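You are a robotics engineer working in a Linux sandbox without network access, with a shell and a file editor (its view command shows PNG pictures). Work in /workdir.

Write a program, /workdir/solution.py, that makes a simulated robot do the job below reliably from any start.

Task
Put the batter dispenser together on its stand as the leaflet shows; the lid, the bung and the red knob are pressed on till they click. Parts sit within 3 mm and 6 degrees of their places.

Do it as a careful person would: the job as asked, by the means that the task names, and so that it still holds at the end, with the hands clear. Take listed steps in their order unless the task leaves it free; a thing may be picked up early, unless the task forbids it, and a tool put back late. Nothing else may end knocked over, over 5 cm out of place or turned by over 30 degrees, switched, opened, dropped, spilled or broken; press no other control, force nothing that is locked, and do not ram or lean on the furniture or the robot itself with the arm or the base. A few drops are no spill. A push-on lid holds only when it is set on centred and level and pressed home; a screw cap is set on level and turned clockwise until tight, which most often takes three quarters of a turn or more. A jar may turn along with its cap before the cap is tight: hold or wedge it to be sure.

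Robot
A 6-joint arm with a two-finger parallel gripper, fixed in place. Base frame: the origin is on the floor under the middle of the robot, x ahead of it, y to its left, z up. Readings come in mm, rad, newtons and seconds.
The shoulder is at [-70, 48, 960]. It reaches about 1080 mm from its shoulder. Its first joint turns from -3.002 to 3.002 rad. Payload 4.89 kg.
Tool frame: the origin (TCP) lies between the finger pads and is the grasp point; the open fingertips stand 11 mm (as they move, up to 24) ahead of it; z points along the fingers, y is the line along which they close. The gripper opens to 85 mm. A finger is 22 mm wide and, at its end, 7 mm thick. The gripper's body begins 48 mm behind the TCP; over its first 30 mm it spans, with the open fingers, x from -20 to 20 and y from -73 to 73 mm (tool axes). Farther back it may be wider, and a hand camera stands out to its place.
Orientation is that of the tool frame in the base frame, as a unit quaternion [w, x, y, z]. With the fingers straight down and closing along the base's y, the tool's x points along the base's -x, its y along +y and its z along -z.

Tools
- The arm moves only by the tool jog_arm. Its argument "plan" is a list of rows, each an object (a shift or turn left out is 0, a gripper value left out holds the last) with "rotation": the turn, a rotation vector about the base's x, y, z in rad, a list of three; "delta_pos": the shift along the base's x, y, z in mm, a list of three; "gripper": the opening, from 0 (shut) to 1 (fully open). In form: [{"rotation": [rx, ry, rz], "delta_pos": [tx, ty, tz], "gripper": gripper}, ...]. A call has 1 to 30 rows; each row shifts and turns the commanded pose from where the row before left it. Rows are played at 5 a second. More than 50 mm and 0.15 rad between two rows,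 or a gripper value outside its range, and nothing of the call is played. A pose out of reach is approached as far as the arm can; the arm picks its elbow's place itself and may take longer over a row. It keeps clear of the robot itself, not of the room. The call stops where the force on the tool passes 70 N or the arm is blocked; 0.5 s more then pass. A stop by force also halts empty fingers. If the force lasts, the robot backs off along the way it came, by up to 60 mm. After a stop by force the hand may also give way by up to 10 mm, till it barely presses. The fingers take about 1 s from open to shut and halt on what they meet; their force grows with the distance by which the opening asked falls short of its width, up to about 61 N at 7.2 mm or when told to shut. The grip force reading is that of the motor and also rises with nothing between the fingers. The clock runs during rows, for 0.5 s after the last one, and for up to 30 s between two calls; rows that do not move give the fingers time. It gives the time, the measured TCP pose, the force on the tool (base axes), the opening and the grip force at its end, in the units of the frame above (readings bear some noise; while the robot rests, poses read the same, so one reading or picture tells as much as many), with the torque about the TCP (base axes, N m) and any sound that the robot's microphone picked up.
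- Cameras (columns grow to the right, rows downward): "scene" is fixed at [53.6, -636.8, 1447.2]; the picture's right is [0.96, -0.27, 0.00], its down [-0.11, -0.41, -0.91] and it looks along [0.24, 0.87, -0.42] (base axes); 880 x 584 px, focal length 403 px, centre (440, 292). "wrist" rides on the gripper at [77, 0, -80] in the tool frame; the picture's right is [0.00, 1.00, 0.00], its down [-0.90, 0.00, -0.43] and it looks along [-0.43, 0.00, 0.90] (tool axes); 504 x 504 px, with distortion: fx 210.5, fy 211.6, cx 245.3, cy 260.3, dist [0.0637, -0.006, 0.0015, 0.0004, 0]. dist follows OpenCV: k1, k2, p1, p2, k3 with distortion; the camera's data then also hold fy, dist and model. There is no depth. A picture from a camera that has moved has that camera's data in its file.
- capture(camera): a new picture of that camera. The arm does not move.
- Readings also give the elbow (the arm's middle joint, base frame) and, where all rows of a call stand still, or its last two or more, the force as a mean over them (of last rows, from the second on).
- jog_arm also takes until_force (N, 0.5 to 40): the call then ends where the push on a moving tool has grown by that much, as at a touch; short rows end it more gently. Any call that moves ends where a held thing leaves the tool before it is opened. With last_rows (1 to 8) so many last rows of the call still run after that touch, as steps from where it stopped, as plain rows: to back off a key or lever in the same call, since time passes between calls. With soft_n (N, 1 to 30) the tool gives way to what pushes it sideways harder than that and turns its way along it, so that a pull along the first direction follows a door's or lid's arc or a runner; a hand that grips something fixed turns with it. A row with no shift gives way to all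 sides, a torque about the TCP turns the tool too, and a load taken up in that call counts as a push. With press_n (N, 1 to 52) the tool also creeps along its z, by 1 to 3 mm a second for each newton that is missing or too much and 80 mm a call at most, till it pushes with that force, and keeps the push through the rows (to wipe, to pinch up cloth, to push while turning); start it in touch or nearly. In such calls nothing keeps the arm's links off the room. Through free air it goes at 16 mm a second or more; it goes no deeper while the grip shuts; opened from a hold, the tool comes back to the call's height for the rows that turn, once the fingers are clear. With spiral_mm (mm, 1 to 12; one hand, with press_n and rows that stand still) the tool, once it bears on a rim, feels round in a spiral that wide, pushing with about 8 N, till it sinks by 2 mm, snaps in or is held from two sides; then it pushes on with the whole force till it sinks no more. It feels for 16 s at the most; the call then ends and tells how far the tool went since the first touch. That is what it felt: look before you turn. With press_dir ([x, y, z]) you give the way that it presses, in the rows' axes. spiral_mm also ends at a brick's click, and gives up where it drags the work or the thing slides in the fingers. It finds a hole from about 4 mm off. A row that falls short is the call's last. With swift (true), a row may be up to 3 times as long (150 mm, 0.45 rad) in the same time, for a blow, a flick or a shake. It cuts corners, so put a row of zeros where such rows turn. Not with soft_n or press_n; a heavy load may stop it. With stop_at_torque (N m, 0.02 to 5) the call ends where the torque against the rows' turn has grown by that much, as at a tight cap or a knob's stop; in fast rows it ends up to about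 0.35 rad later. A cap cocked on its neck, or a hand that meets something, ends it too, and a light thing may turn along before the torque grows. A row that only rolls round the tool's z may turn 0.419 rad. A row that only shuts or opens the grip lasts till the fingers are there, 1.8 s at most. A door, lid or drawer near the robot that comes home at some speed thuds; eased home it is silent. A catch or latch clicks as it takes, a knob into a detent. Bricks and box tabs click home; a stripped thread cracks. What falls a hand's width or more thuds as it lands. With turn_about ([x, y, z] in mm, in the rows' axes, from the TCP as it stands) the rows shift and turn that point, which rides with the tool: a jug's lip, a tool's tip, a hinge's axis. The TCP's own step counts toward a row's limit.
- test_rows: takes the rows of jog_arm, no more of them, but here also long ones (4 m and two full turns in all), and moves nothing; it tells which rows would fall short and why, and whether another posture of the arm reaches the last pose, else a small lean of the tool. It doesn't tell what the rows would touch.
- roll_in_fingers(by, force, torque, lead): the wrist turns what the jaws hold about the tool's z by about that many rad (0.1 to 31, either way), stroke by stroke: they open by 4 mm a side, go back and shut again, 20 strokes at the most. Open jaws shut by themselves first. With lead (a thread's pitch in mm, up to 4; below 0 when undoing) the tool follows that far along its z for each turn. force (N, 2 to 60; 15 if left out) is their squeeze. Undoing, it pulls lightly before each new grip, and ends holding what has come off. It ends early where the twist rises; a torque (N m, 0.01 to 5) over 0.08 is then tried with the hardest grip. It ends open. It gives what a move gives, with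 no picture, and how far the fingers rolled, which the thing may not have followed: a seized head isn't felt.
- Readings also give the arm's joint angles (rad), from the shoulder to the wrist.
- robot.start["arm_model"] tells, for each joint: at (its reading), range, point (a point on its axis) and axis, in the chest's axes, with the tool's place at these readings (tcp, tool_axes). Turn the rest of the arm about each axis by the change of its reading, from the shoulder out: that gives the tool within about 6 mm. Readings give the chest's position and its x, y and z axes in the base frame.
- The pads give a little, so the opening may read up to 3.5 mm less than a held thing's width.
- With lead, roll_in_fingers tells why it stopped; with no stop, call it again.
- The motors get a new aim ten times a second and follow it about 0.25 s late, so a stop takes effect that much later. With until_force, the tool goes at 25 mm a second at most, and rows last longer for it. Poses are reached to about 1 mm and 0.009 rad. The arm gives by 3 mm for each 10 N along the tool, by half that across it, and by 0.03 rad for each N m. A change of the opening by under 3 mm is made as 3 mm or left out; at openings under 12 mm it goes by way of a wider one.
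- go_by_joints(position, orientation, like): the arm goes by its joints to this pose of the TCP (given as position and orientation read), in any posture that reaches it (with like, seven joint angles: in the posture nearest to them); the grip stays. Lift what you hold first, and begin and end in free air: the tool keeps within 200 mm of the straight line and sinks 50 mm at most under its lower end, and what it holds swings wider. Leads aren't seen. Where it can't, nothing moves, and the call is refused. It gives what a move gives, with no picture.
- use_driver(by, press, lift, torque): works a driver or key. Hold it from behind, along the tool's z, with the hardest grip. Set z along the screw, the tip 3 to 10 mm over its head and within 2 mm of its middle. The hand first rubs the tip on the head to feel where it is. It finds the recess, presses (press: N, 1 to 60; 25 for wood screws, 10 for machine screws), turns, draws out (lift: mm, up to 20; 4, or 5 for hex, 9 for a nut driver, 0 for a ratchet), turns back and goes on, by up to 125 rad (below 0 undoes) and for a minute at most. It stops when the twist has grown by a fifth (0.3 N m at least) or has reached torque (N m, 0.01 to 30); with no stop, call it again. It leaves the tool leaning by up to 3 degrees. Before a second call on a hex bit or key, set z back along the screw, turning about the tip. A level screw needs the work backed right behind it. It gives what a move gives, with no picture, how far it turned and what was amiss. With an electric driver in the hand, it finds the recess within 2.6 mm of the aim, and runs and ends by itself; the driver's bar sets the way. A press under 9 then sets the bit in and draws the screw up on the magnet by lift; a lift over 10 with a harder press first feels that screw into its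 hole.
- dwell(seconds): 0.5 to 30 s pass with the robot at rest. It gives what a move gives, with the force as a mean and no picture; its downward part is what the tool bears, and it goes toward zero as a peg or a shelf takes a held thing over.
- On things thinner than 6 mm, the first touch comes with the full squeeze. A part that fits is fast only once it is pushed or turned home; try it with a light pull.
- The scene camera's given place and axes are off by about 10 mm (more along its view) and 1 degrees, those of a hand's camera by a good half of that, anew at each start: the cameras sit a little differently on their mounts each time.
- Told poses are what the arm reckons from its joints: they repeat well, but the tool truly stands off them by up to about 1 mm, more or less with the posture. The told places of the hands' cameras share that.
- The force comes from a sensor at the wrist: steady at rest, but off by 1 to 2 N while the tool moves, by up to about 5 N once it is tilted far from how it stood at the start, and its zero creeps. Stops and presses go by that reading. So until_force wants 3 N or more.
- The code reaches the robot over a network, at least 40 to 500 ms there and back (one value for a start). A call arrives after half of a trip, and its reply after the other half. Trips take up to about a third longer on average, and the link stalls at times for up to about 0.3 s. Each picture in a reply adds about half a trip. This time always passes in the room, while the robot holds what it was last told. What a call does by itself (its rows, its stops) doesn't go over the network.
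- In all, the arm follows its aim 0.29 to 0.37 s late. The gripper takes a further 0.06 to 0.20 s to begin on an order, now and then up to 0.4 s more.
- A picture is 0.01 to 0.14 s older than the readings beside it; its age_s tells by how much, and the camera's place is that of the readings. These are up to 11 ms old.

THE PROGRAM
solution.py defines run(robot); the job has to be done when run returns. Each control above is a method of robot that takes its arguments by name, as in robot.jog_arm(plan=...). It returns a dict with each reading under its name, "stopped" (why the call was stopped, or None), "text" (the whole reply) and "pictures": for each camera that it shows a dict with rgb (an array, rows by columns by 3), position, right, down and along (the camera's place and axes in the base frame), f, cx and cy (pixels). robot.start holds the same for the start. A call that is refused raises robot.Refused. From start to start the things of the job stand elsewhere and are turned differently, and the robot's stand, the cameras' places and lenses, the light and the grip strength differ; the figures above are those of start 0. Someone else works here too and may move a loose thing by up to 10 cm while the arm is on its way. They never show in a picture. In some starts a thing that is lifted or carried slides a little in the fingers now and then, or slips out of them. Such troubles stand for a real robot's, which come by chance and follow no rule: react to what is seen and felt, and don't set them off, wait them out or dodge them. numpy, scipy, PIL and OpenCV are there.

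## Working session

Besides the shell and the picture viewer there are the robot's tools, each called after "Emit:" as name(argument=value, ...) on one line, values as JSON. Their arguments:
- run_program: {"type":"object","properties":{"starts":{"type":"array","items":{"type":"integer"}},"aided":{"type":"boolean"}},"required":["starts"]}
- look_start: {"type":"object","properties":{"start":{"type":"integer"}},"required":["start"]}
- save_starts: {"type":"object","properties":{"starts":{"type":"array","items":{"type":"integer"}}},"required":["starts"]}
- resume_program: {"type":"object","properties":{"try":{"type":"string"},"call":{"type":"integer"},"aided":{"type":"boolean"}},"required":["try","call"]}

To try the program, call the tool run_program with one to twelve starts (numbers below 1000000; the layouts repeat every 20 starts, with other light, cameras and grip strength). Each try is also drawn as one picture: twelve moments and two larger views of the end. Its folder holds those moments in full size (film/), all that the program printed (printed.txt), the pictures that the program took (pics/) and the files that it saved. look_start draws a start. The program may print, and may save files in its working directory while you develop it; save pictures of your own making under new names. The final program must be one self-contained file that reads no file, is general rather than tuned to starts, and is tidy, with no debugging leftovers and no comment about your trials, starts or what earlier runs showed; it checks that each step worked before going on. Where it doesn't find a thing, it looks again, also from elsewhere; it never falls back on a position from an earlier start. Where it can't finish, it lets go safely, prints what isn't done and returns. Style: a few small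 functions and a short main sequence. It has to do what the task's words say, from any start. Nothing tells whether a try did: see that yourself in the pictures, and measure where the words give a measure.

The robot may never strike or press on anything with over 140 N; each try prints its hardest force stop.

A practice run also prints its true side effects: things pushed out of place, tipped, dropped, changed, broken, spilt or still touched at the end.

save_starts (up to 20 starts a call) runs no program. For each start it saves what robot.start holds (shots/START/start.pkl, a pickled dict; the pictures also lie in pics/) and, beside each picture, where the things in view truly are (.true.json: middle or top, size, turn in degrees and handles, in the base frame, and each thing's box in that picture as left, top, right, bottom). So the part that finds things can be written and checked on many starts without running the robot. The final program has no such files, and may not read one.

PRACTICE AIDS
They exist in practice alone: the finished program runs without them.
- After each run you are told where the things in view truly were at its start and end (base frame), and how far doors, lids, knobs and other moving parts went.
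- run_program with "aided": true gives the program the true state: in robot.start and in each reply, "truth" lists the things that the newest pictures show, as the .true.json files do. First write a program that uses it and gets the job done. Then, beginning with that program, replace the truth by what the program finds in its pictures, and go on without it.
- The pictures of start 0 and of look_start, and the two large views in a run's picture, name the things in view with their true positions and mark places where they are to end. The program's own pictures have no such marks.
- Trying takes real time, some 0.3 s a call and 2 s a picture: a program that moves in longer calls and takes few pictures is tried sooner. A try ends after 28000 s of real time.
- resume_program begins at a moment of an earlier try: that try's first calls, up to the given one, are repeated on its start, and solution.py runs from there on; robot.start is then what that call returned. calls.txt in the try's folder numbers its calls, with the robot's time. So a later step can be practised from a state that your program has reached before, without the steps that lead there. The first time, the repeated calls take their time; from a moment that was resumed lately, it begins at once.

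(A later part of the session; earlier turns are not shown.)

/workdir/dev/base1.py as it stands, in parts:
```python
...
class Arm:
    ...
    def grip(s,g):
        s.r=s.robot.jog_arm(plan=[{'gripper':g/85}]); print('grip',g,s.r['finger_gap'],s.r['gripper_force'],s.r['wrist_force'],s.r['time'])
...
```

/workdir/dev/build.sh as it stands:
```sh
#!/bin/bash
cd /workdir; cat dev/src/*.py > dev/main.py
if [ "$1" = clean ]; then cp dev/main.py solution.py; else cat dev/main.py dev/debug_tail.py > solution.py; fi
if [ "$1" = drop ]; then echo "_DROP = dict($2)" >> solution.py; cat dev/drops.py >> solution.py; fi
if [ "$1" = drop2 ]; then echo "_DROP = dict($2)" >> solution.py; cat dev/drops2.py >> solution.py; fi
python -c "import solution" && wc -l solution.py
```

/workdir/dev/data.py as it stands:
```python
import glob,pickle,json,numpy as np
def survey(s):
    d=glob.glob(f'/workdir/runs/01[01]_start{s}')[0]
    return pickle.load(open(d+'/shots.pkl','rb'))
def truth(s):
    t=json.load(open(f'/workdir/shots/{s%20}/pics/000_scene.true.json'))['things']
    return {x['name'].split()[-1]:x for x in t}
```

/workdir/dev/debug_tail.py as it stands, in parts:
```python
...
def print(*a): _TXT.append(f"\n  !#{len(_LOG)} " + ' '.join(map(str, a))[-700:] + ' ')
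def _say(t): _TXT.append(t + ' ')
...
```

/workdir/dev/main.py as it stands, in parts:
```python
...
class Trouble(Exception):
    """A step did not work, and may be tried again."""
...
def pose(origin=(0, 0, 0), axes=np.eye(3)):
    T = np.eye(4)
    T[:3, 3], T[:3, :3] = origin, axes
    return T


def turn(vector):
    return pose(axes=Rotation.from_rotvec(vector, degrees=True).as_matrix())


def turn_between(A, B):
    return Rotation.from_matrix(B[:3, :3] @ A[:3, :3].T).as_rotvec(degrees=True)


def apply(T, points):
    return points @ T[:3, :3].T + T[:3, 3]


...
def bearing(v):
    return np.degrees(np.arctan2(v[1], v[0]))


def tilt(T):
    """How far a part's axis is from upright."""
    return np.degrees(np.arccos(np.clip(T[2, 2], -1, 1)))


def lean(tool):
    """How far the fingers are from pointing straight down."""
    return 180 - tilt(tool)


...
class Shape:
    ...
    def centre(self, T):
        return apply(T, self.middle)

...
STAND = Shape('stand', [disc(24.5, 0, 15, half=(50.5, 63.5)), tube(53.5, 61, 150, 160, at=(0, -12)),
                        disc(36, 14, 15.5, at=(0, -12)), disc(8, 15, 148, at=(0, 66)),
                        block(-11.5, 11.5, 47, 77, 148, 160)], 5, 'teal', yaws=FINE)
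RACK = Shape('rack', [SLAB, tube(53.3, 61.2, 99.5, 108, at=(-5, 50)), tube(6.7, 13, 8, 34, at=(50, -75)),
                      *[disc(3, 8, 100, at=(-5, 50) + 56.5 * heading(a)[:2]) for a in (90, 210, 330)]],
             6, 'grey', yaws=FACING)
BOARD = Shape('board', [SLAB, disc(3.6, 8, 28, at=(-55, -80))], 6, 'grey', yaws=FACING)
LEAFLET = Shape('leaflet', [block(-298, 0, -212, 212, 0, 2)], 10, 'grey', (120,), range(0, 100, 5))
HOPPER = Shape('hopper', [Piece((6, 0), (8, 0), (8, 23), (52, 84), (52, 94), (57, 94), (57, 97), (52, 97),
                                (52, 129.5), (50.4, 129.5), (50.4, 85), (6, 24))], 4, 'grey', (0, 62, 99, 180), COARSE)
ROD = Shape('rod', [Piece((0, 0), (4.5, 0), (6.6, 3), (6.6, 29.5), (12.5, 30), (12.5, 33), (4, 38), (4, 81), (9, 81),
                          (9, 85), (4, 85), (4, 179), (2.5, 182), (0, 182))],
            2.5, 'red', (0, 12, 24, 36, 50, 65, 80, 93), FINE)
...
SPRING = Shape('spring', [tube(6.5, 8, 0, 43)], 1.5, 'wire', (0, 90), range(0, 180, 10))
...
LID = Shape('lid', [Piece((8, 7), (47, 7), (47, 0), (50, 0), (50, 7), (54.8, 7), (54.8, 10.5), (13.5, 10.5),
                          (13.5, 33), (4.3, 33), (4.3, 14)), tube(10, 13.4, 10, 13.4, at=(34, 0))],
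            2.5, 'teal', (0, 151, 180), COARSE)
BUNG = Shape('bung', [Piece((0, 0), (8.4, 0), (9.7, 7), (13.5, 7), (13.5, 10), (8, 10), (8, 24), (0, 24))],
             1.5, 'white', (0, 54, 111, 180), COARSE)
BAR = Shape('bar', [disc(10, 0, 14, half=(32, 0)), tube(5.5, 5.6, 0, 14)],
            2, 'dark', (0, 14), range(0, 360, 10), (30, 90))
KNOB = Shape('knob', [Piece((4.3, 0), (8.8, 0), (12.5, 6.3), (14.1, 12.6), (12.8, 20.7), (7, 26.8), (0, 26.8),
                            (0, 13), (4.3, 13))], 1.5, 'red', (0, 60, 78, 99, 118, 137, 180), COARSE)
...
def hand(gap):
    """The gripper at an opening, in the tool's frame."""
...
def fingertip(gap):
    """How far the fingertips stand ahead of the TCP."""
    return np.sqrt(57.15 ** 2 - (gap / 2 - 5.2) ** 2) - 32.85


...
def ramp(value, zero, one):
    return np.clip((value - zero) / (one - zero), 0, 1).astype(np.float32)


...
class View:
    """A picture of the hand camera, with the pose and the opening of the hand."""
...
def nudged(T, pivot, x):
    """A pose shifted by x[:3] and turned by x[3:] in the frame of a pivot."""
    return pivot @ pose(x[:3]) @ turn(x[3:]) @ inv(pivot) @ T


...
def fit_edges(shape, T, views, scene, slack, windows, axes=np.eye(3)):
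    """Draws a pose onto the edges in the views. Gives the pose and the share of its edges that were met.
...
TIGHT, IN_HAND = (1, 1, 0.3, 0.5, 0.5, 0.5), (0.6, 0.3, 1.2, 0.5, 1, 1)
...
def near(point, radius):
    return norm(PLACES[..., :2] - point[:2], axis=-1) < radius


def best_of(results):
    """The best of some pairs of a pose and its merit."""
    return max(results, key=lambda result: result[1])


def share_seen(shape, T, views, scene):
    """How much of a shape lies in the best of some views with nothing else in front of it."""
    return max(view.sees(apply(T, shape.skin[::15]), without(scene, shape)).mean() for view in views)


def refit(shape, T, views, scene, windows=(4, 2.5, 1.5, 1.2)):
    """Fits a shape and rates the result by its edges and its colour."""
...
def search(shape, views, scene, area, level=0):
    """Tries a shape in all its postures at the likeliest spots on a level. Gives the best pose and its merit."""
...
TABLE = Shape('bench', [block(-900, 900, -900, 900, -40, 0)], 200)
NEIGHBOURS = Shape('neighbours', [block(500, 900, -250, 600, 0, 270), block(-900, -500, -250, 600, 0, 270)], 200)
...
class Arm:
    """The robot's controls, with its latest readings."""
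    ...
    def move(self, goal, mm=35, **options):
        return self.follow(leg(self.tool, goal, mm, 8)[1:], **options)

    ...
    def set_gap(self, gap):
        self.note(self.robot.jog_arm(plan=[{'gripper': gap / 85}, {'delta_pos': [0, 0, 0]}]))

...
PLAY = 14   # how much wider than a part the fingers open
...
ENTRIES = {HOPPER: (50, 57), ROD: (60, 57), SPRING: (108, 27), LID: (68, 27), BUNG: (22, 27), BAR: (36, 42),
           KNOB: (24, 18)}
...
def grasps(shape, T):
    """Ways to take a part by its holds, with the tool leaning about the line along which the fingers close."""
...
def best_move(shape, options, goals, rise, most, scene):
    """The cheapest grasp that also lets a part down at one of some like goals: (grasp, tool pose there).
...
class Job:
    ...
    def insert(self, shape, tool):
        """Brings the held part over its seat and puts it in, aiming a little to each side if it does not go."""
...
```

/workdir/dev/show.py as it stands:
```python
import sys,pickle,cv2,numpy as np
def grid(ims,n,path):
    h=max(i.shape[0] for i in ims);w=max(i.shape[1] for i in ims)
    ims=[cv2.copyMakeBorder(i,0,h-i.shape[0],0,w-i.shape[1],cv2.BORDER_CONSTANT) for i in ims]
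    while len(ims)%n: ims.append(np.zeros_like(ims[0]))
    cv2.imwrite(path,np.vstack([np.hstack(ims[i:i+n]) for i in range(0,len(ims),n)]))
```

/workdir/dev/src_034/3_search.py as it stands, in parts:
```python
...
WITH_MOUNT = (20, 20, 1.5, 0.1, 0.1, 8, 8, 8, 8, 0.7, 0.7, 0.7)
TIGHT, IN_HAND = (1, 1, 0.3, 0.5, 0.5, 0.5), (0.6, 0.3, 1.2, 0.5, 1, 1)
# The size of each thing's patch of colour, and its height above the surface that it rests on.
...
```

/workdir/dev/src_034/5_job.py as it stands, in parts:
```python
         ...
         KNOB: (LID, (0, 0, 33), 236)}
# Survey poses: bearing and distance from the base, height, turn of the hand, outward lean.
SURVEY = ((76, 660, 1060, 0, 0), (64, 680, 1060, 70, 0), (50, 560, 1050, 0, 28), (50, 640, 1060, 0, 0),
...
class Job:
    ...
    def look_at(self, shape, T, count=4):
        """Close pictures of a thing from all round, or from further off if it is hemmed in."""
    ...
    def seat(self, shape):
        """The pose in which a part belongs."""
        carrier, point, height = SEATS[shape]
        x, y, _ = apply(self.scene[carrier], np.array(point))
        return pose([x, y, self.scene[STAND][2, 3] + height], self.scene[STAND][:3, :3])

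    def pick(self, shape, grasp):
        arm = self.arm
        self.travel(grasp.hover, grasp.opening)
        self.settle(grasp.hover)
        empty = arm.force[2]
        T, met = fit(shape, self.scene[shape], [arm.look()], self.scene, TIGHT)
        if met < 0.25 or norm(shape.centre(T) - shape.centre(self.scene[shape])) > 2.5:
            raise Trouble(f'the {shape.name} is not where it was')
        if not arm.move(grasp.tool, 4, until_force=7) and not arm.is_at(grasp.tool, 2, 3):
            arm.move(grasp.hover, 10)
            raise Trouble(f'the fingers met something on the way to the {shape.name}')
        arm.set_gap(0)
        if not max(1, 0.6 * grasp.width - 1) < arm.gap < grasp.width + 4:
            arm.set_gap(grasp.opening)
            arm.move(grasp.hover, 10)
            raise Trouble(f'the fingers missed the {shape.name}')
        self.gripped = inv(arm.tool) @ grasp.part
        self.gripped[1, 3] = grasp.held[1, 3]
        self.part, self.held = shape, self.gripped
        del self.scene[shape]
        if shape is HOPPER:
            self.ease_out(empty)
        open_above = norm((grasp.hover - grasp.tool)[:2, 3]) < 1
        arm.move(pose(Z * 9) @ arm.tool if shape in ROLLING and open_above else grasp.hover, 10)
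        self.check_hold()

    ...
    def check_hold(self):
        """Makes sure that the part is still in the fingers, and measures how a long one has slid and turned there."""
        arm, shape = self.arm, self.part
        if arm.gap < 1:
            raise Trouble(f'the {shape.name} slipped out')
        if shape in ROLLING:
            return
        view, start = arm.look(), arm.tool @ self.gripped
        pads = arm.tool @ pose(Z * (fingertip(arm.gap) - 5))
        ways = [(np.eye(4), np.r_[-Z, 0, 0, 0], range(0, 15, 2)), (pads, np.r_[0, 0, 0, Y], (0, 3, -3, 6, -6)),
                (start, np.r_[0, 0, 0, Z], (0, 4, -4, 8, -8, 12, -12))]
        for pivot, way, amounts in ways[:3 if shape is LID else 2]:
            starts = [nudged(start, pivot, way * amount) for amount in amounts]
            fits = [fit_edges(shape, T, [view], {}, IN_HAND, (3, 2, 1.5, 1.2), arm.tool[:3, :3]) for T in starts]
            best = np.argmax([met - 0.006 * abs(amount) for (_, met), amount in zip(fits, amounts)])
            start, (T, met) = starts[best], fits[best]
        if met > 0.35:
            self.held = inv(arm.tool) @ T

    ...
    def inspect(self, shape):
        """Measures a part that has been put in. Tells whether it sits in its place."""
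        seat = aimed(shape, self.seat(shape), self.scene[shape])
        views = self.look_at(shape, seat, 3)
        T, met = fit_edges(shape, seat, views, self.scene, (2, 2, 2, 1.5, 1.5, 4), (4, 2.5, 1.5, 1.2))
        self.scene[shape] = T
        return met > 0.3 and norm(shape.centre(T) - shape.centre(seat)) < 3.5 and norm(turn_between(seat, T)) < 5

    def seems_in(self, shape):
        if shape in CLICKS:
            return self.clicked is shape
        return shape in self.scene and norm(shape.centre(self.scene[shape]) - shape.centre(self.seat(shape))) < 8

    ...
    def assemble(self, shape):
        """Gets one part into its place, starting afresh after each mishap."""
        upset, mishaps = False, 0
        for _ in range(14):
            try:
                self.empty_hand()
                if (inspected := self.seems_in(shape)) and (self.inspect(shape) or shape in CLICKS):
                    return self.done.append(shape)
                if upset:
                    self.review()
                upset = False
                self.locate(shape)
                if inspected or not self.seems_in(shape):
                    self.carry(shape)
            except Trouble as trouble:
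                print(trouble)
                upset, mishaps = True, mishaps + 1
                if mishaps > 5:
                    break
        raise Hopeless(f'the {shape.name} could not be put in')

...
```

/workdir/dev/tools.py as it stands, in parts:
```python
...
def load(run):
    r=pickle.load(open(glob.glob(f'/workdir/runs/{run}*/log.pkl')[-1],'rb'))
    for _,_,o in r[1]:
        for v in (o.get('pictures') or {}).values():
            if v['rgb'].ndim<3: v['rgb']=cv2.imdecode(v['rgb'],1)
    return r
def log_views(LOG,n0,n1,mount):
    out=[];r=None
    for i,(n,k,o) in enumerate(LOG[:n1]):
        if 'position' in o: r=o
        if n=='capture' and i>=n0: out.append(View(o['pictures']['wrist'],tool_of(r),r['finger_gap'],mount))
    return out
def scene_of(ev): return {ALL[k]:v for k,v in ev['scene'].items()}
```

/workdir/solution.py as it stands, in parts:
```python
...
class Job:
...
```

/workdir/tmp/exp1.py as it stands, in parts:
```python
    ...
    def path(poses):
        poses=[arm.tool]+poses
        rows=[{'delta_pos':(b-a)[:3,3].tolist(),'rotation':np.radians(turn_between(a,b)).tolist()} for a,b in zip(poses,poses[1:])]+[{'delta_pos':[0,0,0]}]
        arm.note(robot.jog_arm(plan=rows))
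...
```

View /workdir/tmp/o.png

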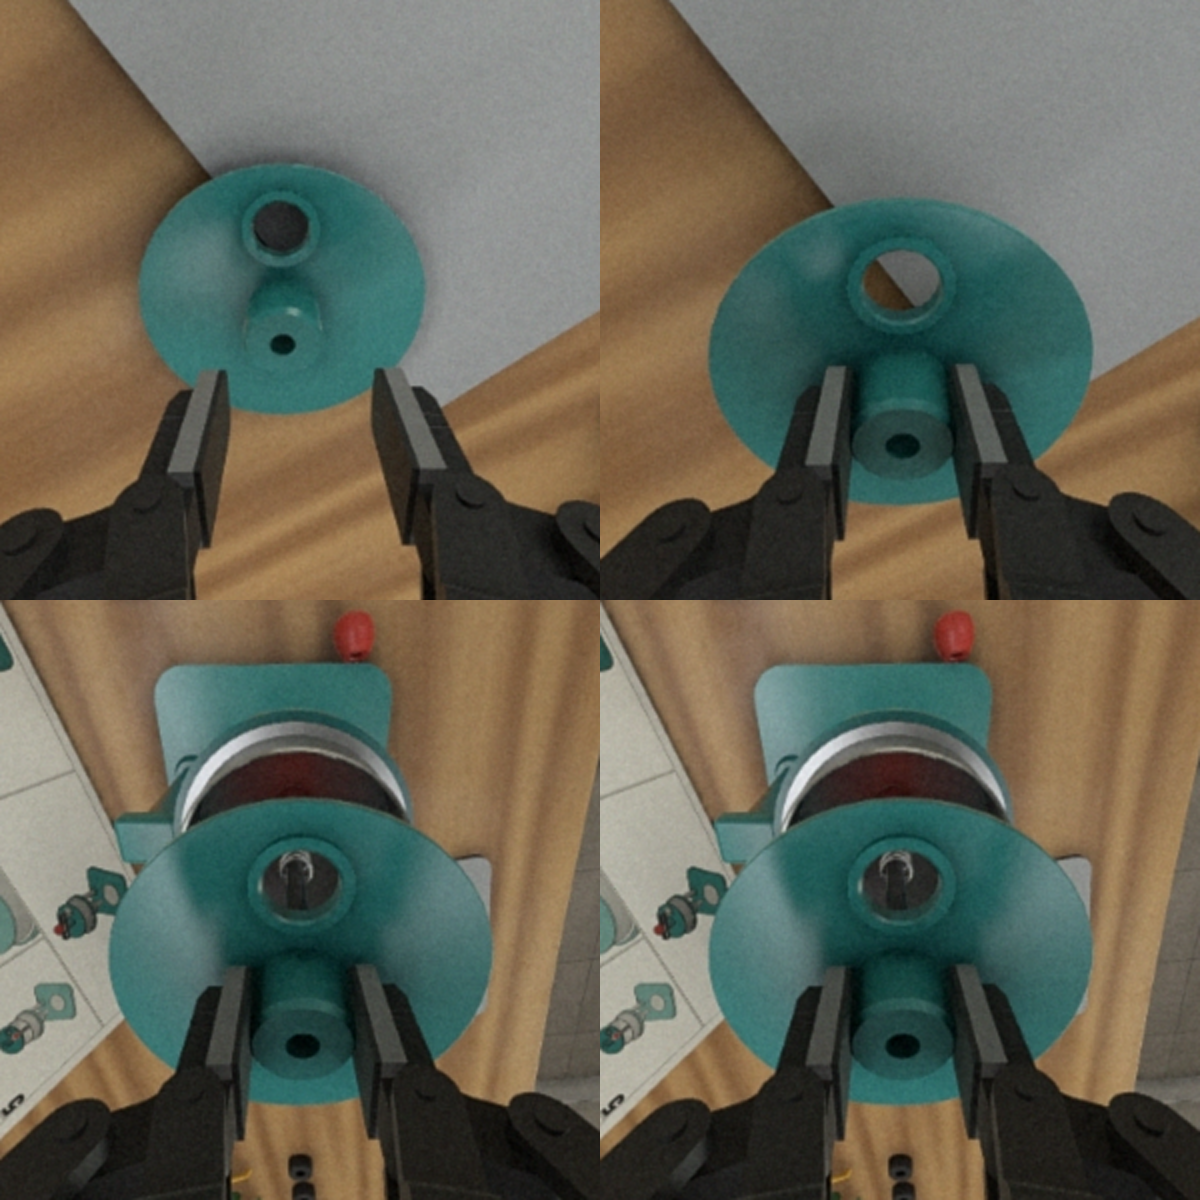

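```bash
cd /workdir && sed -n 1,60p dev/tools.py; cat > tmp/y.py <<'E'
import sys, json, pickle
sys.path.insert(0,'/workdir/dev')
from main import *
start, LOG, EV = pickle.load(open('/workdir/runs/036_start265/log.pkl','rb'))
ev=[e for e in EV if e['name']=='check_hold' and e['shape']=='lid']
class R: pass
r=R(); r.start=start
arm=Arm(r); mount=ev[0]['mount']; gripped=ev[0]['gripped']
print(np.round(gripped,2))
for n in (177,182,183):
    j=json.load(open(f'/workdir/runs/035_start265/pics/{n}_wrist.json'))
    j['rgb']=cv2.imread(f'/workdir/runs/035_start265/pics/{n}_wrist.png')[...,::-1].copy()
    tool=View(j,np.eye(4),26,np.eye(4)).told@inv(arm.eye)
    view=View(j,tool,26,mount); shape=LID
    st=tool@gripped; pads=tool@pose(Z*(fingertip(26)-5))
    ways = [(np.eye(4), np.r_[-Z, 0, 0, 0], range(0, 15, 2)), (pads, np.r_[0, 0, 0, Y], (0, 3, -3, 6, -6)),
                (st, np.r_[0, 0, 0, Z], (0, 4, -4, 8, -8, 12, -12))]
    for pivot, way, amounts in ways:
        starts = [nudged(st, pivot, way * a) for a in amounts]
        fits = [fit_edges(shape, T, [view], {}, IN_HAND, (3, 2, 1.5, 1.2), tool[:3, :3]) for T in starts]
        best = np.argmax([met - 0.006 * abs(a) for (_, met), a in zip(fits, amounts)])
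        print(n,[(a,round(m,3),round(bearing((inv(tool@gripped)@T)[:3,0]),1)) for a,(T,m) in zip(amounts,fits)],'->',amounts[best])
        st,(T,met)=starts[best],fits[best]
E
python tmp/y.py | sed 's/np.float64//g; s/np.float32//g'
```

```text
import sys,os,time,pickle;sys.path.insert(0,'/workdir/dev')
os.system(f'cat /workdir/dev/src/*.py > /workdir/dev/m{os.getpid()}.tmp; mv /workdir/dev/m{os.getpid()}.tmp /workdir/dev/main.py')
import main
from main import *
from data import *
from show import grid
cv2.setNumThreads(1)
def angle(a,b): return np.degrees(np.arccos(np.clip(unit(a)@unit(b),-1,1)))
ALL=dict(stand=STAND,rack=RACK,board=BOARD,leaflet=LEAFLET,hopper=HOPPER,rod=ROD,spring=SPRING,lid=LID,bung=BUNG,bar=BAR,knob=KNOB)
def tool_of(r):
    w,x,y,z=r['orientation'];return pose(r['position'],Rotation.from_quat([x,y,z,w]).as_matrix())
def mount_of(m): return pose(m[:3],Rotation.from_rotvec(m[3:]).as_matrix())
def views_of(sh,m): return [View(c['pictures']['wrist'],tool_of(r),r['finger_gap'],m) for n,r,c in sh]
def overlay(v,scene,centre=None,half=None,k=1,only=None):
    im=v.lens['rgb'][:,:,::-1].copy();o=np.zeros(2)
    if centre is not None:
        o=np.round(v.project(np.array(centre)[None])[0])-half
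        im=cv2.warpAffine(im,np.array([[k,0,-o[0]*k],[0,k,-o[1]*k]],float),(int(2*half*k),)*2,flags=cv2.INTER_CUBIC)
    elif k!=1: im=cv2.warpAffine(im,np.array([[k,0,0],[0,k,0]],float),(int(504*k),)*2,flags=cv2.INTER_CUBIC)
    for s,T in scene.items():
        if only and s not in only: continue
        for u in (v.outline(s,T,scene)[1]-o)*k: cv2.circle(im,tuple(np.round(u*8).astype(int).tolist()),6,(0,255,0),-1,cv2.LINE_AA,3)
    return im
def desc(s,T): return f"{s.centre(T).round(1)} tilt {angle(T[:3,2],Z):.0f} yaw {bearing(T[:3,0]):.0f}"
def load(run):
    r=pickle.load(open(glob.glob(f'/workdir/runs/{run}*/log.pkl')[-1],'rb'))
    for _,_,o in r[1]:
        for v in (o.get('pictures') or {}).values():
            if v['rgb'].ndim<3: v['rgb']=cv2.imdecode(v['rgb'],1)
    return r
def log_views(LOG,n0,n1,mount):
    out=[];r=None
    for i,(n,k,o) in enumerate(LOG[:n1]):
        if 'position' in o: r=o
        if n=='capture' and i>=n0: out.append(View(o['pictures']['wrist'],tool_of(r),r['finger_gap'],mount))
    return out
def scene_of(ev): return {ALL[k]:v for k,v in ev['scene'].items()}
[[ 1.   -0.   -0.08  1.68]
 [-0.   -1.   -0.    0.  ]
 [-0.08  0.   -1.   37.24]
 [ 0.    0.    0.    1.  ]]
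177 [(0, (0.585), (-0.2)), (2, (0.442), (-0.8)), (4, (0.308), (-0.4)), (6, (0.236), (-0.6)), (8, (0.195), (0.3)), (10, (0.143), (0.5)), (12, (0.105), (-0.2)), (14, (0.113), (-0.6))] -> 0
177 [(0, (0.585), (-0.2)), (3, (0.583), (-0.2)), (-3, (0.576), (-0.2)), (6, (0.449), (-0.4)), (-6, (0.437), (-0.7))] -> 0
177 [(0, (0.585), (-0.2)), (4, (0.515), (5.6)), (-4, (0.534), (-1.9)), (8, (0.502), (7.8)), (-8, (0.508), (-7.2)), (12, (0.486), (11.6)), (-12, (0.482), (-11.6))] -> 0
182 [(0, (0.591), (-0.3)), (2, (0.484), (-0.1)), (4, (0.308), (-0.5)), (6, (0.268), (-0.7)), (8, (0.157), (0.7)), (10, (0.141), (0.5)), (12, (0.122), (0.4)), (14, (0.101), (-0.1))] -> 0
182 [(0, (0.591), (-0.3)), (3, (0.526), (-0.4)), (-3, (0.57), (-0.3)), (6, (0.473), (-0.5)), (-6, (0.412), (-0.3))] -> 0
182 [(0, (0.591), (-0.3)), (4, (0.457), (5.2)), (-4, (0.502), (-2.4)), (8, (0.483), (7.7)), (-8, (0.499), (-7.0)), (12, (0.435), (12.5)), (-12, (0.46), (-11.5))] -> 0
183 [(0, (0.582), (-0.3)), (2, (0.476), (-0.2)), (4, (0.323), (-0.6)), (6, (0.253), (-0.6)), (8, (0.153), (0.7)), (10, (0.135), (0.7)), (12, (0.127), (0.6)), (14, (0.102), (0.4))] -> 0
183 [(0, (0.582), (-0.3)), (3, (0.526), (-0.3)), (-3, (0.512), (-0.4)), (6, (0.472), (-0.4)), (-6, (0.422), (-0.3))] -> 0
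183 [(0, (0.582), (-0.3)), (4, (0.458), (5.3)), (-4, (0.509), (-2.1)), (8, (0.482), (7.4)), (-8, (0.498), (-6.9)), (12, (0.428), (12.9)), (-12, (0.446), (-11.5))] -> 0
```

```bash
cd /workdir && cat > tmp/y.py <<'E'
import sys, json, pickle, glob
sys.path.insert(0,'/workdir/dev')
from main import *
start, LOG, EV = pickle.load(open('/workdir/runs/036_start265/log.pkl','rb'))
class R: pass
r=R(); r.start=start
arm=Arm(r); mount=EV[-1]['mount']; sc=EV[-1]['scene']
fs=sorted(glob.glob('/workdir/runs/035_start265/pics/*_wrist.json'))
caps=[l.split() for l in open('/workdir/runs/035_start265/calls.txt') if 'capture' in l]
print(len(fs),len(caps))
off=len(fs)-len(caps)
for k,f in enumerate(fs):
    if int(f[-14:-11])<190: continue
    j=json.load(open(f)); j['rgb']=cv2.imread(f[:-4]+'png')[...,::-1].copy()
    tool=View(j,np.eye(4),85,np.eye(4)).told@inv(arm.eye)
    view=View(j,tool,85,mount)
    d=norm(view.camera[:3,3]-sc['lid'][:3,3])
    if d>300 or share_seen(LID,sc['lid'],[view],{})<0.8: continue
    res=[fit_edges(LID,sc['lid']@turn(Z*a),[view],{},(2,2,2,1,1,4),(3,2,1.5,1.2)) for a in (-6,-3,0,3)]
    T,m=best_of(res)
    print(f[-14:-11],caps[k-off][:2],round(d),round(bearing(T[:3,0]),1),round(m,2),[(round(bearing(T[:3,0])),round(float(m),2)) for T,m in res])
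E
python tmp/y.py
```

```text
103 102
196 ['166', '503.0'] 228 -58.7 0.71 [(-59, 0.71), (-59, 0.71), (-53, 0.63), (-53, 0.64)]
198 ['168', '509.8'] 228 -58.0 0.66 [(-58, 0.66), (-58, 0.66), (-53, 0.62), (-53, 0.63)]
201 ['170', '517.3'] 228 -59.5 0.66 [(-59, 0.66), (-59, 0.66), (-53, 0.62), (-53, 0.62)]
225 ['192', '585.0'] 176 -58.2 0.48 [(-59, 0.48), (-58, 0.48), (-53, 0.42), (-52, 0.42)]
238 ['205', '609.6'] 193 -58.8 0.67 [(-59, 0.67), (-56, 0.67), (-55, 0.67), (-48, 0.63)]
241 ['207', '616.4'] 181 -53.8 0.61 [(-58, 0.59), (-58, 0.6), (-54, 0.61), (-54, 0.6)]
243 ['209', '623.6'] 154 -59.6 0.53 [(-60, 0.53), (-59, 0.53), (-55, 0.53), (-54, 0.52)]
274 ['238', '718.3'] 187 -58.7 0.39 [(-59, 0.39), (-59, 0.39), (-58, 0.39), (-50, 0.37)]
275 ['239', '719.3'] 187 -58.9 0.41 [(-59, 0.41), (-59, 0.4), (-59, 0.4), (-51, 0.38)]
284 ['247', '735.5'] 210 -53.6 0.53 [(-60, 0.53), (-60, 0.53), (-54, 0.53), (-53, 0.53)]
286 ['249', '742.9'] 209 -58.6 0.51 [(-59, 0.51), (-59, 0.5), (-55, 0.49), (-54, 0.49)]
288 ['251', '749.6'] 211 -58.8 0.57 [(-59, 0.57), (-59, 0.57), (-53, 0.53), (-51, 0.53)]
318 ['279', '841.3'] 255 -53.6 0.51 [(-59, 0.5), (-55, 0.5), (-54, 0.5), (-54, 0.51)]
320 ['281', '846.0'] 247 -57.8 0.54 [(-58, 0.54), (-58, 0.53), (-56, 0.53), (-54, 0.51)]
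322 ['283', '848.5'] 230 -57.6 0.59 [(-58, 0.59), (-58, 0.59), (-58, 0.59), (-51, 0.53)]
406 ['362', '1107.0'] 195 -57.2 0.44 [(-58, 0.43), (-57, 0.44), (-56, 0.43), (-51, 0.39)]
419 ['375', '1132.8'] 208 -59.3 0.56 [(-59, 0.56), (-59, 0.55), (-53, 0.52), (-52, 0.52)]
422 ['377', '1139.6'] 207 -58.6 0.45 [(-59, 0.45), (-59, 0.45), (-55, 0.44), (-55, 0.45)]
424 ['379', '1147.0'] 208 -60.0 0.5 [(-60, 0.5), (-60, 0.5), (-54, 0.48), (-53, 0.49)]
```

```bash
cd /workdir && cat > tmp/y.py <<'E'
import sys, json, pickle, glob
sys.path.insert(0,'/workdir/dev')
from main import *
ALL=dict(stand=STAND,rack=RACK,board=BOARD,leaflet=LEAFLET,hopper=HOPPER,rod=ROD,spring=SPRING,lid=LID,bung=BUNG,bar=BAR,knob=KNOB)
start, LOG, EV = pickle.load(open('/workdir/runs/036_start265/log.pkl','rb'))
class R: pass
r=R(); r.start=start
arm=Arm(r); ev=[e for e in EV if e['name']=='locate' and e['shape']=='lid'][0]; mount=ev['mount']; sc={ALL[k]:v for k,v in ev['scene'].items()}
def V(n,gap=85):
    f=f'/workdir/runs/035_start265/pics/{n}_wrist.json'
    j=json.load(open(f)); j['rgb']=cv2.imread(f[:-4]+'png')[...,::-1].copy()
    tool=View(j,np.eye(4),85,np.eye(4)).told@inv(arm.eye)
    return View(j,tool,gap,mount)
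vs=[V(n) for n in (161,163,166,168)]
T0=sc[LID]; print('036 yaw',bearing(T0[:3,0]))
T,m=search(LID,vs,sc,near(LID.centre(T0),130)); print('search',bearing(T[:3,0]),m,tilt(T))
for a in range(-20,21,4):
    T2,m2=refit(LID,T0@turn(Z*a),vs,sc); print(a,round(bearing(T2[:3,0]),1),round(m2,3),end=' | ')
hov=V(172,41).tool
gripped=inv(pose(Z*-45)@hov)@T; gripped[1,3]=0; print(); print(gripped.round(2))
for n in (177,182):
    view=V(n,26); tool=view.tool; shape=LID
    st=tool@gripped; pads=tool@pose(Z*(fingertip(26)-5))
    print('yaw in base',bearing(st[:3,0]))
    ways = [(np.eye(4), np.r_[-Z, 0, 0, 0], range(0, 15, 2)), (pads, np.r_[0, 0, 0, Y], (0, 3, -3, 6, -6)),
                (st, np.r_[0, 0, 0, Z], (0, 4, -4, 8, -8, 12, -12))]
    for pivot, way, amounts in ways:
        starts = [nudged(st, pivot, way * a) for a in amounts]
        fits = [fit_edges(shape, T, [view], {}, IN_HAND, (3, 2, 1.5, 1.2), tool[:3, :3]) for T in starts]
        best = np.argmax([met - 0.006 * abs(a) for (_, met), a in zip(fits, amounts)])
        print(n,[(a,round(m,3),round(bearing((inv(tool@gripped)@T)[:3,0]),1)) for a,(T,m) in zip(amounts,fits)][:5],'->',amounts[best])
        st,(T,met)=starts[best],fits[best]
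e=[e for e in EV if e['name']=='insert' and e['shape']=='lid'][0]
for i in range(e['n0'],e['n1']): 
    n,k,o=LOG[i]; print(i+1,n,len(k.get('plan',[])),o.get('time'),o.get('wrist_force'),o.get('heard'))
E
python tmp/y.py| sed 's/np.float64//g; s/np.float32//g'
```

```text
036 yaw -162.87548756047468
search -162.88267030123265 0.6786748396673693 8.252896859212548
-20 -178.7 0.569 | -16 -173.1 0.594 | -12 -169.1 0.619 | -8 -168.3 0.623 | -4 -162.9 0.678 | 0 -162.9 0.679 | 4 -162.8 0.678 | 8 -157.1 0.611 | 12 -156.0 0.611 | 16 -153.2 0.595 | 20 -146.6 0.561 | 
[[ 1.   -0.   -0.08  2.76]
 [-0.   -1.    0.    0.  ]
 [-0.08 -0.   -1.   36.88]
 [ 0.    0.    0.    1.  ]]
yaw in base -162.51611862749442
177 [(0, (0.542), (-0.3)), (2, (0.426), (-0.5)), (4, (0.167), (0.1)), (6, (0.145), (0.2)), (8, (0.146), (0.7))] -> 0
177 [(0, (0.542), (-0.3)), (3, (0.58), (-0.3)), (-3, (0.468), (-0.6)), (6, (0.44), (-0.4)), (-6, (0.424), (-0.6))] -> 3
177 [(0, (0.58), (-0.3)), (4, (0.507), (5.4)), (-4, (0.535), (-2.0)), (8, (0.503), (7.7)), (-8, (0.497), (-7.2))] -> 0
yaw in base -53.19585257480092
182 [(0, (0.484), (0.1)), (2, (0.47), (-0.0)), (4, (0.158), (0.1)), (6, (0.142), (0.5)), (8, (0.143), (0.6))] -> 0
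182 [(0, (0.484), (0.1)), (3, (0.532), (-0.5)), (-3, (0.479), (-0.2)), (6, (0.456), (-0.7)), (-6, (0.426), (-0.3))] -> 3
182 [(0, (0.532), (-0.5)), (4, (0.454), (5.1)), (-4, (0.48), (-1.2)), (8, (0.479), (7.7)), (-8, (0.488), (-7.1))] -> 0
220 jog_arm 15 764.5 [-0.3, 0.0, -0.6] None
221 jog_arm 9 767.4 [-0.1, 0.2, -1.3] None
222 jog_arm 8 769.9 [0.0, 0.3, -0.8] None
223 jog_arm 3 773.1 [-0.1, 0.7, -0.7] None
224 capture 0 None None None
225 capture 0 None None None
226 jog_arm 2 776.4 [-0.4, 0.6, -0.7] None
227 jog_arm 25 782.2 [-0.1, 0.3, 0.6] None
228 jog_arm 4 783.9 [-1.3, 0.0, 10.3] None
229 jog_arm 4 785.6 [-2.8, -1.1, 18.1] snap
230 jog_arm 3 787.1 [-1.2, -0.1, 6.4] None
231 jog_arm 2 788.4 [-0.7, 0.4, 2.6] None
232 jog_arm 2 790.1 [-0.3, 0.7, 0.0] None
233 jog_arm 6 792.2 [-0.1, 0.4, -0.8] None
```

```bash
cd /workdir && cat dev/edit.py && python - <<'E'
p='/workdir/dev/src/5_job.py'
s=open(p).read()
def rep(a,b):
    global s
    assert s.count(a)==1,(s.count(a),a)
    s=s.replace(a,b)
rep('''# Survey poses:''','''TWISTS = (0, 4, -4, 8, -8, 12, -12)   # only the small filler shows the lid's turn, so its fits start from several
# Survey poses:''')
rep('''(start, np.r_[0, 0, 0, Z], (0, 4, -4, 8, -8, 12, -12))]''','''(start, np.r_[0, 0, 0, Z], TWISTS)]''')
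rep('''    def pick(self, shape, grasp):
        arm = self.arm
''','''    def grip(self, shape, grasp):
        """Shuts the fingers on a part, if it is still there. Gives the force reading of the empty hand."""
        arm = self.arm
''')
rep('''            raise Trouble(f'the fingers missed the {shape.name}')
''','''            raise Trouble(f'the fingers missed the {shape.name}')
        return empty

    def pick(self, shape, grasp):
        """Grips a part and lifts it."""
        arm, empty = self.arm, self.grip(shape, grasp)
''')
rep('''        views = self.look_at(shape, seat, 3)
        T, met = fit_edges(shape, seat, views, self.scene, (2, 2, 2, 1.5, 1.5, 4), (4, 2.5, 1.5, 1.2))
''','''        views = self.look_at(shape, seat, 3)
        T, met = best_of(fit_edges(shape, seat @ turn(Z * twist), views, self.scene, SEATED, (4, 2.5, 1.5, 1.2))
                         for twist in (TWISTS if shape is LID else (0,)))
''')
rep('''    def seems_in(self, shape):''','''    def square_lid(self):
        """Turns the seated lid, and the hopper with it, if the filler is not where the leaflet shows it."""
        for _ in range(2):
            arm, T, scene = self.arm, self.scene[LID], {**self.scene, **self.bounds}
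            error = turn_between(T, self.seat(LID))[2]
            twist = nudged(np.eye(4), pose(T[:3, 3]), np.r_[0, 0, 0, Z * error])
            if abs(error) < 2.5 or not (move := best_move(LID, grasps(LID, T), [twist @ T], *ENTRIES[LID], scene)):
                return
            self.grip(LID, move[0])
            arm.move(twist @ arm.tool)
            arm.set_gap(arm.gap + PLAY)
            arm.move(pose(Z * ENTRIES[LID][0]) @ arm.tool, 15)
            self.inspect(LID)

    def seems_in(self, shape):''')
rep('''                    return self.done.append(shape)
''','''                    if shape is LID:
                        self.square_lid()
                    return self.done.append(shape)
''')
open(p,'w').write(s)
p='/workdir/dev/src/3_search.py'
s=open(p).read()
rep('''TIGHT, IN_HAND = (1, 1, 0.3, 0.5, 0.5, 0.5), (0.6, 0.3, 1.2, 0.5, 1, 1)''','''TIGHT, IN_HAND, SEATED = (1, 1, 0.3, 0.5, 0.5, 0.5), (0.6, 0.3, 1.2, 0.5, 1, 1), (2, 2, 2, 1.5, 1.5, 4)''')
open(p,'w').write(s)
E
cat > tmp/y.py <<'E'
import sys; sys.path.insert(0,'/workdir/dev')
from tools import *
for run in sys.argv[1:]:
    start,LOG,EV=load(run)
    e=[e for e in EV if e['name']=='inspect' and e['shape']=='lid'][-1]
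    vs=log_views(LOG,e['n0'],e['n1'],e['mount']); sc=scene_of(e)
    x,y,_=apply(sc[HOPPER],np.array((0,0,129))); seat=pose([x,y,sc[STAND][2,3]+189],sc[STAND][:3,:3])
    res=[fit_edges(LID,seat@turn(Z*a),vs,sc,SEATED,(4,2.5,1.5,1.2)) for a in TWISTS]
    T,m=best_of(res); err=turn_between(T,seat)[2]
    other=max([mm for TT,mm in res if abs(turn_between(TT,T)[2])>2]+[0])
    b={ {'bench':TABLE,'neighbours':NEIGHBOURS}[k]:v for k,v in e['bounds'].items()}
    sc[LID]=T
    mv=best_move(LID,grasps(LID,T),[nudged(T,pose(T[:3,3]),np.r_[0,0,0,Z*6])],*ENTRIES[LID],{**sc,**b})
    print(run,len(vs),f'err {err:.1f} met {m:.3f} next {other:.3f}', mv and f'lean {lean(mv[0].tool):.0f} open {mv[0].opening:.0f}')
E
dev/par.sh tmp/y.py $(ls -d runs/029_* runs/034_* runs/036_* | xargs -n1 basename)
```

```text
def edit(f,*pairs):
    s=open(f).read()
    for a,b in pairs:
        assert s.count(a)==1,(f,a,s.count(a))
        s=s.replace(a,b)
    open(f,'w').write(s)
def between(f,a,b,new):
    s=open(f).read();i=s.index(a);j=s.index(b,i);open(f,'w').write(s[:i]+new+s[j:])
029_start200 3 err -0.1 met 0.665 next 0.622 lean 0 open 41
029_start202 3 err 0.0 met 0.754 next 0.702 lean 0 open 41
029_start204 3 err 0.2 met 0.749 next 0.689 lean 0 open 41
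029_start206 3 err -0.0 met 0.705 next 0.643 lean 0 open 41
029_start208 3 err -0.2 met 0.705 next 0.646 lean 0 open 41
029_start210 3 err 0.1 met 0.756 next 0.699 lean 0 open 41
034_start244 3 err 0.2 met 0.724 next 0.666 lean 0 open 41
034_start246 3 err 0.3 met 0.673 next 0.615 lean 0 open 41
034_start249 3 err 0.0 met 0.726 next 0.667 lean 0 open 41
034_start253 3 err 0.0 met 0.677 next 0.620 lean 0 open 41
034_start257 3 err 0.2 met 0.753 next 0.697 lean 0 open 41
034_start261 3 err 0.4 met 0.767 next 0.709 lean 0 open 41
036_start265 3 err 0.3 met 0.699 next 0.647 lean 0 open 41
029_start201 3 err 0.2 met 0.716 next 0.664 lean 0 open 41
029_start203 3 err -0.1 met 0.676 next 0.629 lean 0 open 41
029_start205 3 err -0.1 met 0.760 next 0.699 lean 0 open 41
029_start207 3 err -0.4 met 0.737 next 0.682 lean 0 open 41
029_start209 3 err 0.0 met 0.763 next 0.701 lean 0 open 41
029_start211 3 err -0.4 met 0.689 next 0.632 lean 0 open 41
034_start245 3 err 0.2 met 0.668 next 0.615 lean 0 open 41
034_start247 3 err 0.2 met 0.738 next 0.669 lean 0 open 41
034_start250 3 err 0.2 met 0.728 next 0.672 lean 0 open 41
034_start255 3 err -0.2 met 0.706 next 0.655 lean 0 open 41
034_start260 3 err 0.1 met 0.647 next 0.598 lean 0 open 41
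034_start262 3 err -0.4 met 0.729 next 0.672 lean 0 open 41
```

```bash
cd /workdir && dev/build.sh && cat >> solution.py <<'E'
_ins, _aim = Job.insert, aimed
def _crooked(self, shape, tool):
    global aimed
    a = (5, -7, 11)[int(abs(self.scene[STAND][0, 3])) // 7 % 3]
    if shape is LID:
        _say(f'CROOKED{a}'); aimed = lambda *k: _aim(*k) @ turn(Z * a)
    try: return _ins(self, shape, tool)
    finally: aimed = _aim
Job.insert = _crooked
E
python -c "import solution"
```

```text
1447 solution.py
```

Emit:
run_program(starts=[275,276,277], aided=true)

```text
start 275: the program ran to its end; ended at 871 s after 233 calls; force stops 0; side effects: none; picture: runs/037_start275/film.png
truly, at the start (base frame, mm): dispenser stand middle [506.0, 629.0, 815.0], turned -50.0 degrees; batter hopper middle [328.0, 797.0, 814.0], turned -33.0 degrees; valve rod middle [306.0, 663.0, 834.0], turned -33.0 degrees; valve spring middle [596.0, 318.0, 764.0], turned -32.0 degrees; lifting bar middle [196.0, 696.0, 750.0], turned 57.0 degrees; hopper lid middle [665.0, 493.0, 759.0], turned 126.0 degrees; filler bung middle [744.0, 391.0, 755.0], turned -177.0 degrees; red rod knob middle [479.0, 311.0, 749.0], turned 116.0 degrees; grey prep board middle [644.0, 429.0, 749.0], turned -44.0 degrees
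truly, at the end (base frame, mm): dispenser stand middle [506.0, 629.0, 815.0], turned -50.0 degrees; batter hopper middle [328.0, 772.0, 825.0], turned -30.0 degrees; valve rod middle [304.0, 655.0, 834.0], turned -33.0 degrees; valve spring middle [596.0, 318.0, 764.0], turned -32.0 degrees; lifting bar middle [195.0, 690.0, 750.0], turned 56.0 degrees; hopper lid middle [665.0, 493.0, 759.0], turned 126.0 degrees; filler bung middle [744.0, 391.0, 755.0], turned -177.0 degrees; red rod knob middle [479.0, 311.0, 749.0], turned 116.0 degrees; grey prep board middle [644.0, 429.0, 749.0], turned -44.0 degrees; leaflet middle [707.0, 818.0, 868.0], turned -55.0 degrees
!#233 Not in place: hopper, rod, spring, lid, bung, bar, knob

start 276: the program ran to its end; ended at 827 s after 310 calls; force stops 0; side effects: none; picture: runs/037_start276/film.png
truly, at the start (base frame, mm): dispenser stand middle [513.0, 558.0, 815.0], turned -46.0 degrees; batter hopper middle [344.0, 692.0, 814.0], turned -48.0 degrees; valve rod middle [288.0, 567.0, 834.0], turned -48.0 degrees; valve spring middle [505.0, 321.0, 764.0], turned -99.0 degrees; lifting bar middle [234.0, 640.0, 750.0], turned 22.0 degrees; hopper lid middle [665.0, 454.0, 759.0], turned -79.0 degrees; filler bung middle [671.0, 230.0, 748.0], turned -169.0 degrees; red rod knob middle [573.0, 339.0, 756.0], turned -36.0 degrees; grey prep board middle [310.0, 655.0, 789.0], turned -48.0 degrees
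truly, at the end (base frame, mm): dispenser stand middle [513.0, 558.0, 815.0], turned -46.0 degrees; batter hopper middle [504.0, 550.0, 866.0], turned 35.0 degrees; lifting bar middle [504.0, 551.0, 964.0], turned -47.0 degrees; hopper lid middle [504.0, 550.0, 941.0], turned -46.0 degrees; filler bung middle [528.0, 526.0, 943.0], turned -34.0 degrees; red rod knob middle [504.0, 551.0, 985.0], turned 8.0 degrees; leaflet middle [665.0, 776.0, 868.0], turned -42.0 degrees; grey prep board middle [311.0, 656.0, 789.0], turned -48.0 degrees; grey prep board middle [643.0, 361.0, 749.0], turned -45.0 degrees
!#310 The dispenser is put together.

start 277: the program ran to its end; ended at 1242 s after 443 calls; force stops 0; side effects: none; picture: runs/037_start277/film.png
truly, at the start (base frame, mm): dispenser stand middle [405.0, 569.0, 815.0], turned -41.0 degrees; batter hopper middle [274.0, 754.0, 814.0], turned -46.0 degrees; valve rod middle [222.0, 628.0, 834.0], turned -46.0 degrees; valve spring middle [394.0, 380.0, 764.0], turned -45.0 degrees; lifting bar middle [101.0, 680.0, 750.0], turned -18.0 degrees; hopper lid middle [535.0, 473.0, 759.0], turned 50.0 degrees; filler bung middle [650.0, 320.0, 747.0], turned 41.0 degrees; red rod knob middle [373.0, 305.0, 749.0], turned 111.0 degrees; grey prep board middle [242.0, 715.0, 789.0], turned -46.0 degrees
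truly, at the end (base frame, mm): dispenser stand middle [405.0, 569.0, 815.0], turned -41.0 degrees; batter hopper middle [398.0, 561.0, 866.0], turned 62.0 degrees; lifting bar middle [398.0, 562.0, 964.0], turned 140.0 degrees; hopper lid middle [398.0, 561.0, 941.0], turned -40.0 degrees; filler bung middle [424.0, 539.0, 943.0], turned 17.0 degrees; red rod knob middle [398.0, 561.0, 985.0], turned -143.0 degrees; grey prep board middle [242.0, 716.0, 789.0], turned -47.0 degrees; grey prep board middle [537.0, 396.0, 749.0], turned -45.0 degrees; leaflet middle [613.0, 822.0, 868.0], turned -30.0 degrees
!#443 The dispenser is put together.
```

```bash
cd /workdir && dev/build.sh clean; for d in runs/037_*; do echo $d; grep -A2 -E "^lid#" $d/dbg.txt | cut -c1-420; done
```

```text
1384 solution.py
runs/037_start275
runs/037_start276
lid#127: loc(t0/0 e1.3 m64) P(0 L0 w27+14) h58 CROOKED-7 h58 <snap> low(0.7) insp(BAD t0/0 e0.7 m65 [-0.4  0.3  0.4] y-8) insp(ok t0/0 e0.6 m67 [-0.4  0.4  0.1] y0) 
bung#189: loc(t0/3 e0.8 m65) P(0 L0 w16+14) <snap> low(-1.9) insp(ok t1/0 e0.7 m60 [-0.1  0.2  0.2]) 
bar#231: loc(t1/0 e0.7 m67) P(1 L1 w20+14) h59 h45(slid 0.5 e1.7) low(0.5) insp(ok t1/0 e0.7 m69 [-0.8  0.5  0.1] y-0) 
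runs/037_start277
lid#133: loc(t0/0 e1.3 m64) P(0 L0 w27+14) 
  !#150 the lid is not where it was review loc(t0/0 e1.2 m61 @[199,-67,24]) P(0 L0 w27+14) h59 CROOKED5 h56 <snap> low(0.7) insp(ok t0/0 e0.8 m67 [-0.1  0.4  0.2] y5) insp(ok t0/0 e0.5 m69 [-0.1  0.4  0.2] y0) 
bung#226: loc(t111/111 e0.6 m70) P(111 L0 w27+14) D(54 L57) loc(t53/53 e0.6 m64) P(53 L24 w16+14) D(0 L29) loc(t0/0 e0.4 m69) P(0 L0 w16+14) <snap> low(-0.6) insp(ok t1/0 e1.1 m66 [ 0.4 -0.5  0.4]) 
```

```bash
cd /workdir && cut -c1-400 runs/037_start275/dbg.txt; cat tmp/l.py; python tmp/l.py 037_start275 30 48 | cut -c1-200
```

```text
hopper#21: loc(t0/0 e1.2 m65) P(0 L0 w3+14) <#37 stopped in row 5: the held thing left the tool; th> 
  !#37 the hopper slipped out review loc(t0/0 e1.4 m66 @[-243,-29,77]) P(0 L0 w3+14) <#67 stopped in row 5: the held thing left the tool; th> 
  !#67 the hopper slipped out review spot(hopper m32) 
  !#233 Stopped: Hopeless('the hopper was not found') 
  !#233 Not in place: hopper, rod, spring, lid, bung, bar, knob t=871.3 cpu=475 
import sys;sys.path.insert(0,'dev')
from tools import *
st,LOG,EV=load(sys.argv[1])
for i in range(int(sys.argv[2]),int(sys.argv[3])+1):
    n,k,o=LOG[i-1]
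    if 'position' in o: print(i,len(k.get('plan',[])),o['position'],f"lean {lean(tool_of(o)):.0f} yaw {bearing(tool_of(o)[:3,0]):.0f}",o['wrist_force'],o['ft_torque'],o['finger_gap'],str(o['stopped'] or '')[:60],o.get('heard') or '')
    else: print(i,n)
30 12 [296.7, 756.9, 927.9] lean 1 yaw -38 [0.2, 0.1, 0.1] [0.0, 0.05, 0.02] 85.1  
31 2 [297.1, 756.8, 927.8] lean 0 yaw -38 [0.1, 0.1, 0.1] [-0.02, 0.03, 0.03] 16.8  
32 2 [296.9, 756.7, 928.5] lean 0 yaw -37 [-0.4, 0.8, 0.0] [-0.12, -0.04, 0.01] 16.8  
33 capture
34 13 [297.0, 757.0, 882.5] lean 0 yaw -38 [-0.1, -0.2, 0.8] [0.03, 0.01, 0.02] 16.8  
35 2 [297.1, 756.9, 882.5] lean 0 yaw -38 [0.4, -0.3, 1.1] [0.04, 0.02, -0.03] 3.7  
36 18 [296.9, 756.5, 895.1] lean 0 yaw -37 [-0.6, -0.2, -2.1] [-0.05, 0.0, 0.02] 3.7  
37 5 [297.7, 757.2, 928.6] lean 0 yaw -37 [-0.1, 0.0, -0.3] [-0.01, -0.02, 0.0] 0.0 stopped in row 5: the held thing left the tool; the commande 
38 6 [314.2, 662.8, 1060.2] lean 0 yaw -51 [-0.1, 0.1, -0.2] [-0.01, 0.01, 0.03] 0.0  
39 2 [314.1, 662.9, 1060.2] lean 0 yaw -51 [0.1, -0.2, -0.1] [0.03, 0.03, 0.02] 85.1  
40 capture
41 12 [457.0, 612.0, 1060.4] lean 1 yaw 7 [-0.6, 0.2, -0.4] [-0.03, -0.05, 0.03] 85.1  
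42 capture
43 17 [506.9, 416.7, 1049.8] lean 28 yaw -74 [0.3, -1.7, 2.2] [0.15, 0.2, 0.12] 85.1  
44 capture
45 5 [564.5, 470.5, 1060.1] lean 0 yaw -77 [0.1, -0.2, 0.1] [0.02, 0.03, 0.02] 85.1  
46 capture
47 12 [699.1, 354.7, 1059.6] lean 1 yaw -161 [-0.3, 0.2, -0.2] [-0.06, -0.04, 0.01] 85.1  
48 capture
```

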